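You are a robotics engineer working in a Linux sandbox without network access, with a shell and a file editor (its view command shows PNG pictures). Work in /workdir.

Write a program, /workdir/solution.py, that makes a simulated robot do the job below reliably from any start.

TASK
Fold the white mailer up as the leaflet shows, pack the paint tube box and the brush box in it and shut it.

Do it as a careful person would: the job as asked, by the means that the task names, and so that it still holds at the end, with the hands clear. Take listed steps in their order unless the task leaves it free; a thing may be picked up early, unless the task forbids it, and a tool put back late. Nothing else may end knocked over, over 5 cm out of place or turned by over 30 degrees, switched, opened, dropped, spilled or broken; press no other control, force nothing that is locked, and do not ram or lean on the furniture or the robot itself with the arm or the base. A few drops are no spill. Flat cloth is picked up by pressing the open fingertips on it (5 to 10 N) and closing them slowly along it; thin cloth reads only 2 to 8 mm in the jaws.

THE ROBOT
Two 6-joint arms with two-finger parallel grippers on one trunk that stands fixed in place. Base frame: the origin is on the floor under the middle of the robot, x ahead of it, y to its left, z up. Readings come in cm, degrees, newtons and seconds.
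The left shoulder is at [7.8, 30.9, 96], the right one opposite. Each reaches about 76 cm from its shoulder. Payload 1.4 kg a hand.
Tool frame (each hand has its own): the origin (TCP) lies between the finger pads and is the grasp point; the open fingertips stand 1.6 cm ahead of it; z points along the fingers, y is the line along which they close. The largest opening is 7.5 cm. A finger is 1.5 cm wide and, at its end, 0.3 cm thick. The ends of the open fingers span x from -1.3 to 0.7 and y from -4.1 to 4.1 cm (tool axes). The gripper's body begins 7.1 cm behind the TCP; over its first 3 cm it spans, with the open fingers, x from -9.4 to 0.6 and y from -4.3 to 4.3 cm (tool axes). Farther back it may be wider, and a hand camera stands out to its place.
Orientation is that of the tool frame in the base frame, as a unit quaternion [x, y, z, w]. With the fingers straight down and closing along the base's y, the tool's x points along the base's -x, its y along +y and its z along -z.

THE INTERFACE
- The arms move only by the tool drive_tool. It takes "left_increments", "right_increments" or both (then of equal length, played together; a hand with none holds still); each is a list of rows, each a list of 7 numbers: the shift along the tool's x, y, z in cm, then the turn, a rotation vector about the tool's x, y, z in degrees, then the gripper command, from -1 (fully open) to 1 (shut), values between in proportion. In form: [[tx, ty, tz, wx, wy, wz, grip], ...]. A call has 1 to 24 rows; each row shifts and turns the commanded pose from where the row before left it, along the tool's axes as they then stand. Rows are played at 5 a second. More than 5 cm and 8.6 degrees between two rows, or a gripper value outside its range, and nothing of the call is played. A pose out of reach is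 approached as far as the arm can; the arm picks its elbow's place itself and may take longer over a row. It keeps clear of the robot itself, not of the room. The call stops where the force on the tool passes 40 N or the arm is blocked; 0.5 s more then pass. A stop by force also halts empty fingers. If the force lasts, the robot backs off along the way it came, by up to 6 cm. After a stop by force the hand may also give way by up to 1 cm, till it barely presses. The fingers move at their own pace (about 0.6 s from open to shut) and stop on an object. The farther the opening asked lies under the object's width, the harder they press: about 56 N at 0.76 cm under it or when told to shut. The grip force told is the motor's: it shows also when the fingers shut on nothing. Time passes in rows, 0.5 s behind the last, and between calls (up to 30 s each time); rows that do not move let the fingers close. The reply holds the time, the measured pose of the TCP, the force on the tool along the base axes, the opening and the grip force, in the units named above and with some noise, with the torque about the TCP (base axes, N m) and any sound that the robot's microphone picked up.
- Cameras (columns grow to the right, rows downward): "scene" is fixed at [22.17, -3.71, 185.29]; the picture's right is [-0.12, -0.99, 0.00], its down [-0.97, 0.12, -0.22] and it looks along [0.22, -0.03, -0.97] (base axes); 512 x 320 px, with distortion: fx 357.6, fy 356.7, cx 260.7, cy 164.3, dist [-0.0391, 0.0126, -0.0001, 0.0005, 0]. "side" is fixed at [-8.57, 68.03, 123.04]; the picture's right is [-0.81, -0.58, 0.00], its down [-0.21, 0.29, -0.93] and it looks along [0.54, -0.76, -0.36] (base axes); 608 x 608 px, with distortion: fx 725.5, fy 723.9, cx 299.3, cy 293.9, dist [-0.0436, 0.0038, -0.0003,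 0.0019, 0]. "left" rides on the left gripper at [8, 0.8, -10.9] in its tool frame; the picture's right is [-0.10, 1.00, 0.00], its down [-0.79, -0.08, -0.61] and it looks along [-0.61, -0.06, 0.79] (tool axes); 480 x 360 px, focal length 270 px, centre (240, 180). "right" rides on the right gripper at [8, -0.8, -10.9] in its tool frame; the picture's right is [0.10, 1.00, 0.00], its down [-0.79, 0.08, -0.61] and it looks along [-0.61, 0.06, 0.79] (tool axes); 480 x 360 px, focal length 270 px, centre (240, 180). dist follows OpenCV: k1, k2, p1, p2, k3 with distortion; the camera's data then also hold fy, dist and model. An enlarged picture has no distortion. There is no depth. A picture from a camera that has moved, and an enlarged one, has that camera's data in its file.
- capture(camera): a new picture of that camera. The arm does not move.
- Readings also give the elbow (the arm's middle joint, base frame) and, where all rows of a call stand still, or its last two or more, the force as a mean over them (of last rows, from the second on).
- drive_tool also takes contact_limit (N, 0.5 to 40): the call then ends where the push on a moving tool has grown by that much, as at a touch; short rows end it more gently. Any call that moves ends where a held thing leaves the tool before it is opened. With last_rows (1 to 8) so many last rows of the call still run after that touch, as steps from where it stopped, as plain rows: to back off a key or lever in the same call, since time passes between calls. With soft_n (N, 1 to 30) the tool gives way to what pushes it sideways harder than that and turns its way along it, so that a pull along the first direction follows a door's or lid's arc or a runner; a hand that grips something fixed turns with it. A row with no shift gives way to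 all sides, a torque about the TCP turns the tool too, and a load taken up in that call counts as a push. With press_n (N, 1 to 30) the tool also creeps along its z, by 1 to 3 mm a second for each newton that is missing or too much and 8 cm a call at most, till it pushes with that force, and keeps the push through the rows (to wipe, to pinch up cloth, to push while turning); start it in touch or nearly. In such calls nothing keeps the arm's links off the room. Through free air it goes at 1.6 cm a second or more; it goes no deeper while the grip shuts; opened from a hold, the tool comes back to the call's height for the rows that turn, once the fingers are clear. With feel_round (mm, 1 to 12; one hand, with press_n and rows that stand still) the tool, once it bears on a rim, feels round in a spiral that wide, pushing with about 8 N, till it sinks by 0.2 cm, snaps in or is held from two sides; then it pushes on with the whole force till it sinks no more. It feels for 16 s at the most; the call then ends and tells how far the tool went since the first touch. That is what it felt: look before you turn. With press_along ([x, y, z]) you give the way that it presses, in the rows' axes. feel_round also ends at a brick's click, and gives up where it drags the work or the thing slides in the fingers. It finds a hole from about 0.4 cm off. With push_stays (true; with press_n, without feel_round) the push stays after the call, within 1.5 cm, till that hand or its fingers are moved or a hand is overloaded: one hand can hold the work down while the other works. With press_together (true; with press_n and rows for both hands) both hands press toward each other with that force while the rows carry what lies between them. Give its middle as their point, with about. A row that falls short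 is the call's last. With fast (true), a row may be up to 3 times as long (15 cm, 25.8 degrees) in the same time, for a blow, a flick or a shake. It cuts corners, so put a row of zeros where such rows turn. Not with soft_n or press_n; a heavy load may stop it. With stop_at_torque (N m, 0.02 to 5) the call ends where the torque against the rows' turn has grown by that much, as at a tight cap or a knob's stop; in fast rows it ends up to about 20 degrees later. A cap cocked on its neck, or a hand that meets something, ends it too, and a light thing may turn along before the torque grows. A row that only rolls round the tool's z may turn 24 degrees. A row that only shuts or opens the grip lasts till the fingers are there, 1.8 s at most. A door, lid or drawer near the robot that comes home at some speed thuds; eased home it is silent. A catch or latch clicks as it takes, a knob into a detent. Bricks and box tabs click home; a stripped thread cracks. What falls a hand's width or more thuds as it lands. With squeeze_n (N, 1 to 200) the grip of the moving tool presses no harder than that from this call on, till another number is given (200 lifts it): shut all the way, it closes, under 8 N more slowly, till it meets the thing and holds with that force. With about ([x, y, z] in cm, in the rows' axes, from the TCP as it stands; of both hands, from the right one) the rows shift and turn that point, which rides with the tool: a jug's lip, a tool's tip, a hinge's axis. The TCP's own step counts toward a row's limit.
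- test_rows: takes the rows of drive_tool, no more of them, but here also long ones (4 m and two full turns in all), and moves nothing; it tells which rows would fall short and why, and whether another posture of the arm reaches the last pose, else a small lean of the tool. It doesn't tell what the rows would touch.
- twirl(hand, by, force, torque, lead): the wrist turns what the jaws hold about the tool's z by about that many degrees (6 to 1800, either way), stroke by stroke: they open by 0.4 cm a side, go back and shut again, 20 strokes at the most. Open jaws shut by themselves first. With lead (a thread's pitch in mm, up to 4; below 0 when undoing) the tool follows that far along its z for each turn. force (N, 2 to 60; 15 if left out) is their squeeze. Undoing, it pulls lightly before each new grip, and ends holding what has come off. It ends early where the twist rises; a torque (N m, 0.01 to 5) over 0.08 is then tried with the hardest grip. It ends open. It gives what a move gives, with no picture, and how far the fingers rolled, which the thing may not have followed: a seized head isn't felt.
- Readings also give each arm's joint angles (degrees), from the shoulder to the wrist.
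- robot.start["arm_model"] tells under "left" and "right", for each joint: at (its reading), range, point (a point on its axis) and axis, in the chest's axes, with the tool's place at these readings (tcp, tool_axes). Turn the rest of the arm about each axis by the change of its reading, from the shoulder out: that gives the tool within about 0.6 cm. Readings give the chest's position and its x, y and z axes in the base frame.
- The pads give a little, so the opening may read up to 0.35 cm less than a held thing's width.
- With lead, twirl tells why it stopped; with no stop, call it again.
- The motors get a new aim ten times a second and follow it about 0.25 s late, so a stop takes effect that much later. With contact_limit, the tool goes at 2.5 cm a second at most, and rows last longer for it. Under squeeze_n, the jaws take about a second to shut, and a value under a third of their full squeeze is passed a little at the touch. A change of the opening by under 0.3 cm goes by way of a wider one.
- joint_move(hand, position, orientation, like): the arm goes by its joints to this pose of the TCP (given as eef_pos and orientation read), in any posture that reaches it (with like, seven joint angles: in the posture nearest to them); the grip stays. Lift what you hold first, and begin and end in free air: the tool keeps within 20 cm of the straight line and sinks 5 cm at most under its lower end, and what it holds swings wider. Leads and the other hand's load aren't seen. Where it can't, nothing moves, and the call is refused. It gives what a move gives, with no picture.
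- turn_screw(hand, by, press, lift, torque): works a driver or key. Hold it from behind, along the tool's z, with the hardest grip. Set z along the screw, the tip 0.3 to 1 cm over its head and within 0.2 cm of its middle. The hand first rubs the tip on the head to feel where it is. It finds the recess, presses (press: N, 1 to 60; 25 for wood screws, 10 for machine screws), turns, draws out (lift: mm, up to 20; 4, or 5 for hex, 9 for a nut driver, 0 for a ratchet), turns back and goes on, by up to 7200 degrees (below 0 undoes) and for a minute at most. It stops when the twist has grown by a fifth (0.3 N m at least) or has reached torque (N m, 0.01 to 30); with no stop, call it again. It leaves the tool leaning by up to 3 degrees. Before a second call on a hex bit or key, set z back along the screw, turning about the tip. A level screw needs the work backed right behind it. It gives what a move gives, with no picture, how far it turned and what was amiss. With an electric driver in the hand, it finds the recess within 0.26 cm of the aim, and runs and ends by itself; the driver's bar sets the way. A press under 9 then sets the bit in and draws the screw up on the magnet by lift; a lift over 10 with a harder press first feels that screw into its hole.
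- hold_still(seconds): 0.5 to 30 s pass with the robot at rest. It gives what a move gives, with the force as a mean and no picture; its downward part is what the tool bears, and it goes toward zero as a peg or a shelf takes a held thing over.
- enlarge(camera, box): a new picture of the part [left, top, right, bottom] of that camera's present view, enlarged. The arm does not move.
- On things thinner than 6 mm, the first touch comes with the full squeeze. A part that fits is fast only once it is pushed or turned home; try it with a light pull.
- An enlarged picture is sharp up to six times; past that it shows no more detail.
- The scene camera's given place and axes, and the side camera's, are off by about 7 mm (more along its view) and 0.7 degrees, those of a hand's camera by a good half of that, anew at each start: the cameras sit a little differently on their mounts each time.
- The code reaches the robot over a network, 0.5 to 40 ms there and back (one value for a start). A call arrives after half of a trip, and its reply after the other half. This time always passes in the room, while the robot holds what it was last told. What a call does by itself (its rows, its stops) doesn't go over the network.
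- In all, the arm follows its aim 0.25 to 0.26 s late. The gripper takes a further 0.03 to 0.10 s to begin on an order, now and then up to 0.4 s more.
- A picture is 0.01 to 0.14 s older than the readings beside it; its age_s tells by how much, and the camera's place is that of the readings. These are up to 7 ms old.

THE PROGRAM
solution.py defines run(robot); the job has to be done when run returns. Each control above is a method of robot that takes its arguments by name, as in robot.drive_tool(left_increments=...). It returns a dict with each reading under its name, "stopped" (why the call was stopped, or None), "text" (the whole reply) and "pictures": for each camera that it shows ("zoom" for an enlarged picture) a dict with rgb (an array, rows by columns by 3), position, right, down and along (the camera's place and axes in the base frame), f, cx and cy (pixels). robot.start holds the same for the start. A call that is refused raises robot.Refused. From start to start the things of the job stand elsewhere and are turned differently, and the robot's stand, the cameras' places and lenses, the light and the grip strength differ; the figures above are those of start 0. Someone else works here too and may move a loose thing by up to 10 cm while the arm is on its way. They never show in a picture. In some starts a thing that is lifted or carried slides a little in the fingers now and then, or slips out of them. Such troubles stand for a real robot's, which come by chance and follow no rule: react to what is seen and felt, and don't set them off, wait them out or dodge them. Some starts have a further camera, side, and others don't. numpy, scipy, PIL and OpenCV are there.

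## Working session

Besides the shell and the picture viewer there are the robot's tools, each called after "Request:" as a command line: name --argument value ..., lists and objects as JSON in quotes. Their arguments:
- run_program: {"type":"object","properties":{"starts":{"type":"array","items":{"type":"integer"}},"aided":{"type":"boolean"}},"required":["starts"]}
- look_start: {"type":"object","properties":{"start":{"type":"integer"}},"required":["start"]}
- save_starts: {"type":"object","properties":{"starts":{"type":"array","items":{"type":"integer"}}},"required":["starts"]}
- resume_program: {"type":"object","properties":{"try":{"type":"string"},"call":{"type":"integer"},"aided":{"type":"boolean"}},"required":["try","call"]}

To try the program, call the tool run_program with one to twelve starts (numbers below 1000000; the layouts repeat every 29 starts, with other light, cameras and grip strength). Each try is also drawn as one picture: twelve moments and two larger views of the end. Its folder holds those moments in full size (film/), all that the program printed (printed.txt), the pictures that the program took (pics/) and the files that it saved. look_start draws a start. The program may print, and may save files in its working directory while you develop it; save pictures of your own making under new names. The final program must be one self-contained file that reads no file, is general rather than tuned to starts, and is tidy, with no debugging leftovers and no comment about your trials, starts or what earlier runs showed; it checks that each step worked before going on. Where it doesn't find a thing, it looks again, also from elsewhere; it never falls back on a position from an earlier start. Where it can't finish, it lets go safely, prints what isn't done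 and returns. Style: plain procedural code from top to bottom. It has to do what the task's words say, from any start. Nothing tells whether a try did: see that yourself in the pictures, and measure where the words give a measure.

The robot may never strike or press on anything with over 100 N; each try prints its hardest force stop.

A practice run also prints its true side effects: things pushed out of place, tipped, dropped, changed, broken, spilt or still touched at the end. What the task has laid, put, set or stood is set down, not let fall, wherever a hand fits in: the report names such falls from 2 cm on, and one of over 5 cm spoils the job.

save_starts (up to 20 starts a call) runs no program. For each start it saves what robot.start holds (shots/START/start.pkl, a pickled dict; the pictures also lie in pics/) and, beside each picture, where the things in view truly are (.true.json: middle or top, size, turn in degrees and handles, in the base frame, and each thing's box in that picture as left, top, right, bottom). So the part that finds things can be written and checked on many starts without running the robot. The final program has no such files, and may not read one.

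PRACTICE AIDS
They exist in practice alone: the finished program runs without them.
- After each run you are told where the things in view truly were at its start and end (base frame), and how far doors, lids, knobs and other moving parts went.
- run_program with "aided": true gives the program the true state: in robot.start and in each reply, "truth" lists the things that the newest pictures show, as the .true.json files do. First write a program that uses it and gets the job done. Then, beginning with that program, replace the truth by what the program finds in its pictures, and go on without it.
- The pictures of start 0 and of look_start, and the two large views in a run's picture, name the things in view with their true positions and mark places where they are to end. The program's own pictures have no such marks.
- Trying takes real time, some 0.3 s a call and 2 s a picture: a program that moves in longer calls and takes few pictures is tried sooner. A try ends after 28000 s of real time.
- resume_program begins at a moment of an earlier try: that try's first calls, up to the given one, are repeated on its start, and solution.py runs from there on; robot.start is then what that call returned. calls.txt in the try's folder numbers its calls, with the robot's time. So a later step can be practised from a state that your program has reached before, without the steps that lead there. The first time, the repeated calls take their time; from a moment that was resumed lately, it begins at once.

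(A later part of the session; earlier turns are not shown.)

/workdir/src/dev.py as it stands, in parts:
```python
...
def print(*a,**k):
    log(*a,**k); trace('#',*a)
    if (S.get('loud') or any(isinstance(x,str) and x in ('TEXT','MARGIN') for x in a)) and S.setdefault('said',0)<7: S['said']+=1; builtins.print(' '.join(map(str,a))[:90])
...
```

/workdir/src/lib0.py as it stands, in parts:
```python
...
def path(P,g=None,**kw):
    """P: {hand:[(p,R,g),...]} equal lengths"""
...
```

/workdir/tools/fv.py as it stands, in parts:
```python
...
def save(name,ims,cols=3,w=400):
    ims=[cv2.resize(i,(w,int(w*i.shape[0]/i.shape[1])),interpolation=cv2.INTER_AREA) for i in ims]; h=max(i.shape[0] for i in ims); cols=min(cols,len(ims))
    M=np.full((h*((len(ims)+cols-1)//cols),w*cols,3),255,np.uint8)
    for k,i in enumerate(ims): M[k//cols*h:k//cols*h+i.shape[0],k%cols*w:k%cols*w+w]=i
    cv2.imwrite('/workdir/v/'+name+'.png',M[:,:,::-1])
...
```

View /workdir/v/end084r.png

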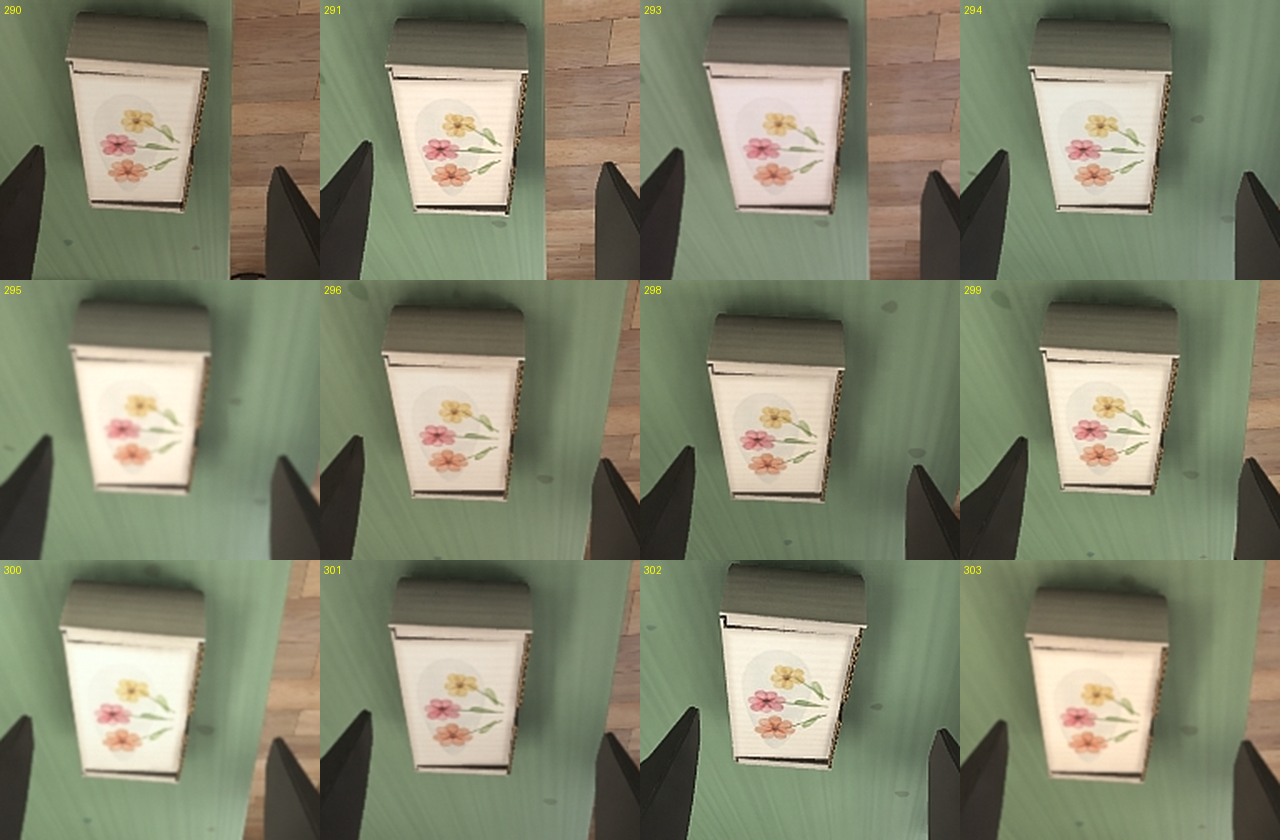

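View /workdir/runs/084_start302/film.png

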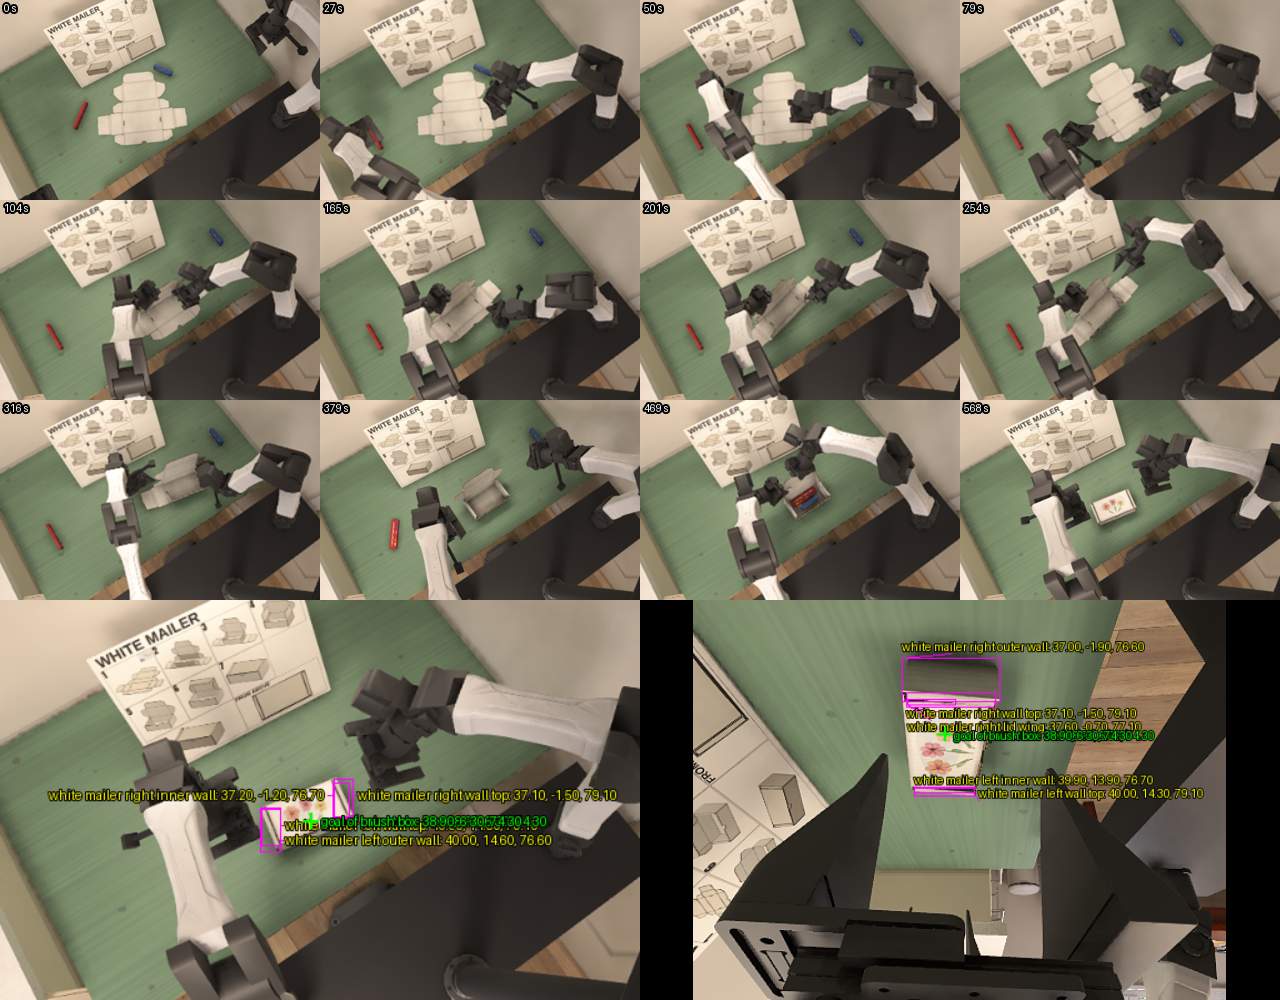

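```bash
cd /workdir && sed -n 910,920p solution.py; python3 - <<'E'
import glob,re
for d in sorted(glob.glob('runs/08[34]_*')):
    L=[l.split() for l in open(d+'/calls.txt') if re.match(r'\d+ ',l)]
    kinds=[l[3] for l in L]
    out=[]
    i=0
    while i<len(L):
        if kinds[i]=='enlarge' and kinds[i+1:i+3]==['capture','capture']: i+=3; continue
        if kinds[i] in('capture','enlarge'):
            if kinds[i]=='capture' and kinds[i+1:i+2]==['capture'] and float(L[i][1])<16: i+=2; continue
            out.append(f'{kinds[i][0]}{float(L[i][1]):.0f}')
        i+=1
    print(d[5:],' '.join(out))
E
ls runs/084_start302/pics | tr '\n' ' ' | sed 's/[0-9]*_[a-z]*.json //g' | cut -c1-3000; cat runs/084_start302/pics/$(ls runs/084_start302/pics | grep left.json | tail -1) | head -c 600
```

```text
def search_item(hand):
    """Look for a hand's item from above, from one place after another."""
    for k in range(len(STANCES)):
        go({hand: stance(hand, k)}, step=4, turn=8, squeeze_n=200)
        for camera in ('scene', hand):
            found = item_in(seated(capture(camera)), hand)
            if found:
                return found
    raise RuntimeError(f'the {ITEMS[hand]["name"]} is not to be seen')
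083_start20 c14 c26 c29 c40 c342 c376
083_start205 c15 c26 c28 c41 c346 c378
083_start21 c13 c24 c26 c38 c324 c343
083_start210 c14 c26 c28 c40 c339 c358
083_start218 c15 c26 c29 c42 c334 c353
083_start22 c15 c27 c29 c40 c336 c356 c371 c374
083_start23 c15 c26 c28 c39 c328 c347
083_start24 c14 c25 c27 c39 c324 c343
083_start25 c14 c26 c28 c40 c332 c352
083_start26 c14 c26 c28 c39 c328 c348
083_start27 c14 c26 c28 c40 c355 c371 c371 c374 c392
083_start28 c14 c16 c27 c29 c41 c337 c356 c372 c372 c375
084_start290 c14 c26 c28 c39 c327 c346
084_start291 c15 c26 c28 c40 c326 c345
084_start293 c15 c27 c30 c42 c342 c362
084_start294 c16 c28 c30 c42 c359 c379
084_start295 c15 c26 c28 c41 c368 c388
084_start296 c15 c26 c29 c41 c351 c383
084_start298 c14 c26 c28 c39 c338 c357
084_start299 c15 c26 c28 c40 c331 c350
084_start300 c15 c26 c28 c39 c323 c342
084_start301 c14 c26 c29 c41 c352 c371
084_start302 c15 c27 c29 c41 c364 c379 c381 c399
084_start303 c15 c26 c28 c39 c355 c375
000_left.png 000_right.png 000_scene.png 000_side.png 004_zoom.png 005_left.png 006_right.png 008_left.png 009_right.png 011_left.png 012_right.png 015_left.png 026_left.png 028_right.png 039_right.png 042_zoom.png 043_left.png 044_right.png 056_zoom.png 057_left.png 058_right.png 064_zoom.png 065_left.png 066_right.png 074_zoom.png 075_left.png 076_right.png 089_zoom.png 090_left.png 091_right.png 107_zoom.png 108_left.png 109_right.png 119_zoom.png 120_left.png 121_right.png 134_zoom.png 135_left.png 136_right.png 154_zoom.png 155_left.png 156_right.png 166_zoom.png 167_left.png 168_right.png 179_zoom.png 180_left.png 181_right.png 186_zoom.png 187_left.png 188_right.png 202_zoom.png 203_left.png 204_right.png 207_zoom.png 208_left.png 209_right.png 221_zoom.png 222_left.png 223_right.png 233_zoom.png 234_left.png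 235_right.png 241_zoom.png 242_left.png 243_right.png 258_zoom.png 259_left.png 260_right.png 262_left.png 271_scene.png 273_left.png 278_zoom.png 279_left.png 280_right.png 286_zoom.png 287_left.png 288_right.png 291_right.png 296_zoom.png 297_left.png 298_right.png 304_zoom.png 305_left.png 306_right.png 308_zoom.png 309_left.png 310_right.png 315_zoom.png 316_left.png 317_right.png 327_zoom.png 328_left.png 329_right.png 334_zoom.png 335_left.png 336_right.png 340_zoom.png 341_left.png 342_right.png 352_zoom.png 353_left.png 354_right.png 359_zoom.png 360_left.png 361_right.png 370_zoom.png 371_left.png 372_right.png 386_zoom.png 387_left.png 388_right.png 397_zoom.png 398_left.png 399_right.png 
{"position": [44.49, 33.63, 102.0], "right": [0.9545, -0.2983, -0.0057], "down": [-0.1545, -0.5108, 0.8457], "along": [-0.2553, -0.8063, -0.5336], "f": 270.4, "cx": 240.0, "cy": 180.0, "age_s": 0.113}
```

```bash
cd /workdir && python3 - <<'E'
import glob,re,os
from PIL import Image, ImageDraw
W=Image.new('RGB',(1280,960))
for r,d in enumerate(['083_start22','083_start27','083_start28','084_start302']):
    P=sorted(glob.glob(f'runs/{d}/pics/*.png'))
    k=[i for i,p in enumerate(P) if p.endswith('scene.png') and not os.path.basename(p).startswith('000')][0]
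    print(d,[os.path.basename(p) for p in P[k-5:k+5]])
    L=[l.strip() for l in open(f'runs/{d}/calls.txt') if re.match(r'\d+ ',l)]
    print('  ',[l.split()[1]+l.split()[3][0] for l in L if 354<float(l.split()[1])<382])
    for c,p in enumerate(P[k-1:k+3]):
        im=Image.open(p).convert('RGB')
        if p.endswith('scene.png'): im=im.crop((100,40,420,280))
        im=im.resize((320,240),Image.LANCZOS)
        ImageDraw.Draw(im).text((4,4),d[9:]+' '+os.path.basename(p),fill='yellow')
        W.paste(im,(c*320,r*240))
W.save('v/slips.png')
E
```

```text
083_start22 ['253_right.png', '259_zoom.png', '260_left.png', '261_right.png', '264_right.png', '272_scene.png', '274_right.png', '279_zoom.png', '280_left.png', '281_right.png']
   ['355.7d', '355.7c', '357.6d', '359.1d', '360.0d', '363.6d', '366.8d', '368.0d', '371.1d', '371.2c', '373.8d', '373.8c', '375.6d', '377.2d', '378.1d', '381.1d', '381.1e', '381.1c', '381.1c']
083_start27 ['246_right.png', '261_zoom.png', '262_left.png', '263_right.png', '265_left.png', '274_scene.png', '275_left.png', '277_left.png', '282_zoom.png', '283_left.png']
   ['355.1d', '355.1c', '356.9d', '358.6d', '359.5d', '364.1d', '366.4d', '367.6d', '370.7d', '370.8c', '370.8c', '374.2d', '374.2c', '376.0d', '377.9d', '378.8d', '381.3d', '381.4e', '381.4c', '381.4c']
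083_start28 ['006_right.png', '008_left.png', '009_right.png', '012_left.png', '013_right.png', '015_scene.png', '017_left.png', '028_left.png', '030_right.png', '041_right.png']
   ['356.1d', '356.1c', '357.9d', '359.4d', '360.4d', '364.6d', '367.1d', '368.3d', '371.4d', '371.5c', '371.5c', '374.5d', '374.6c', '376.4d', '377.9d', '378.9d', '381.2d', '381.2e', '381.3c', '381.3c']
084_start302 ['243_right.png', '258_zoom.png', '259_left.png', '260_right.png', '262_left.png', '271_scene.png', '273_left.png', '278_zoom.png', '279_left.png', '280_right.png']
   ['354.3d', '355.8d', '357.6d', '358.7d', '361.0d', '361.0e', '361.0c', '361.0c', '364.2d', '364.2c', '366.0d', '367.5d', '368.4d', '371.1d', '375.0d', '375.7d', '378.8d', '378.8c', '381.4d', '381.4c']
```

View /workdir/v/slips.png

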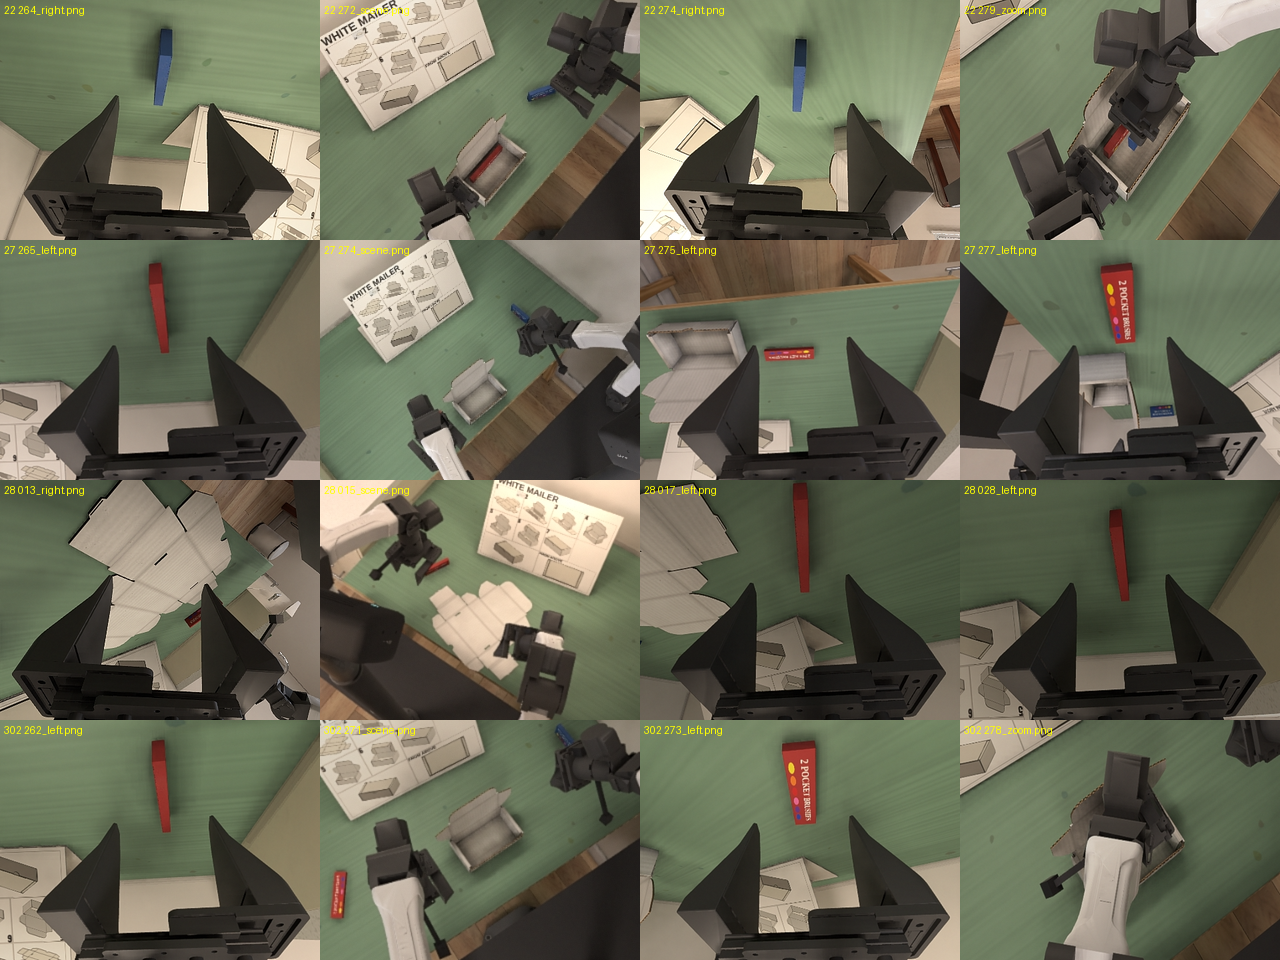

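```bash
cd /workdir && python3 - <<'E'
import glob,re,os
from PIL import Image, ImageDraw
W=Image.new('RGB',(1280,240))
d='083_start28'
P=sorted(glob.glob(f'runs/{d}/pics/*.png'))
k=[i for i,p in enumerate(P) if p.endswith('scene.png')][-1]
for c,p in enumerate(P[k-1:k+3]):
    im=Image.open(p).convert('RGB')
    if p.endswith('scene.png'): im=im.crop((100,40,420,280))
    im=im.resize((320,240),Image.LANCZOS)
    ImageDraw.Draw(im).text((4,4),d[9:]+' '+os.path.basename(p),fill='yellow')
    W.paste(im,(c*320,0))
W.save('v/slip28.png')
E
head -3 runs/083_start22/calls.txt; awk 'NF>4' runs/083_start22/calls.txt | head; sed -n 1,20p solution.py; md5sum solution.py
```

```text
1 4.1 s drive_tool
2 6.3 s drive_tool
3 6.3 s enlarge
"""Fold the white mailer, pack the paint tube box and the brush box in it and shut it.

Lengths are in cm, angles in degrees, forces in N. The box frame lies on the table under the
middle of the mailer's floor: u points to the lid, v to the left, w up.
"""
import re
from itertools import product

import cv2
import numpy as np
from scipy.optimize import least_squares
from scipy.spatial.transform import Rotation

LEFT, RIGHT = HANDS = ('left', 'right')
SIDE = {LEFT: 1, RIGHT: -1}
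TABLE = 74.0
ZERO = np.zeros(3)
UP = np.array([0.0, 0.0, 1.0])
S = {}  # what the program knows so far: hands, cameras, box pose, fold angles, items

ef5aa18ca807b0d44d6938ec42d1df06  solution.py
```

View /workdir/v/slip28.png

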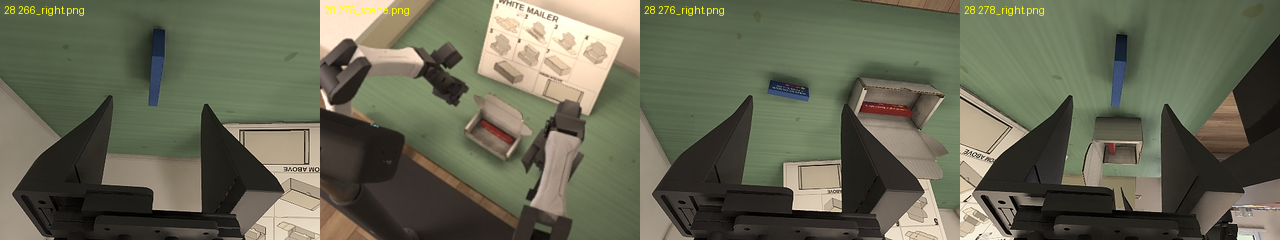

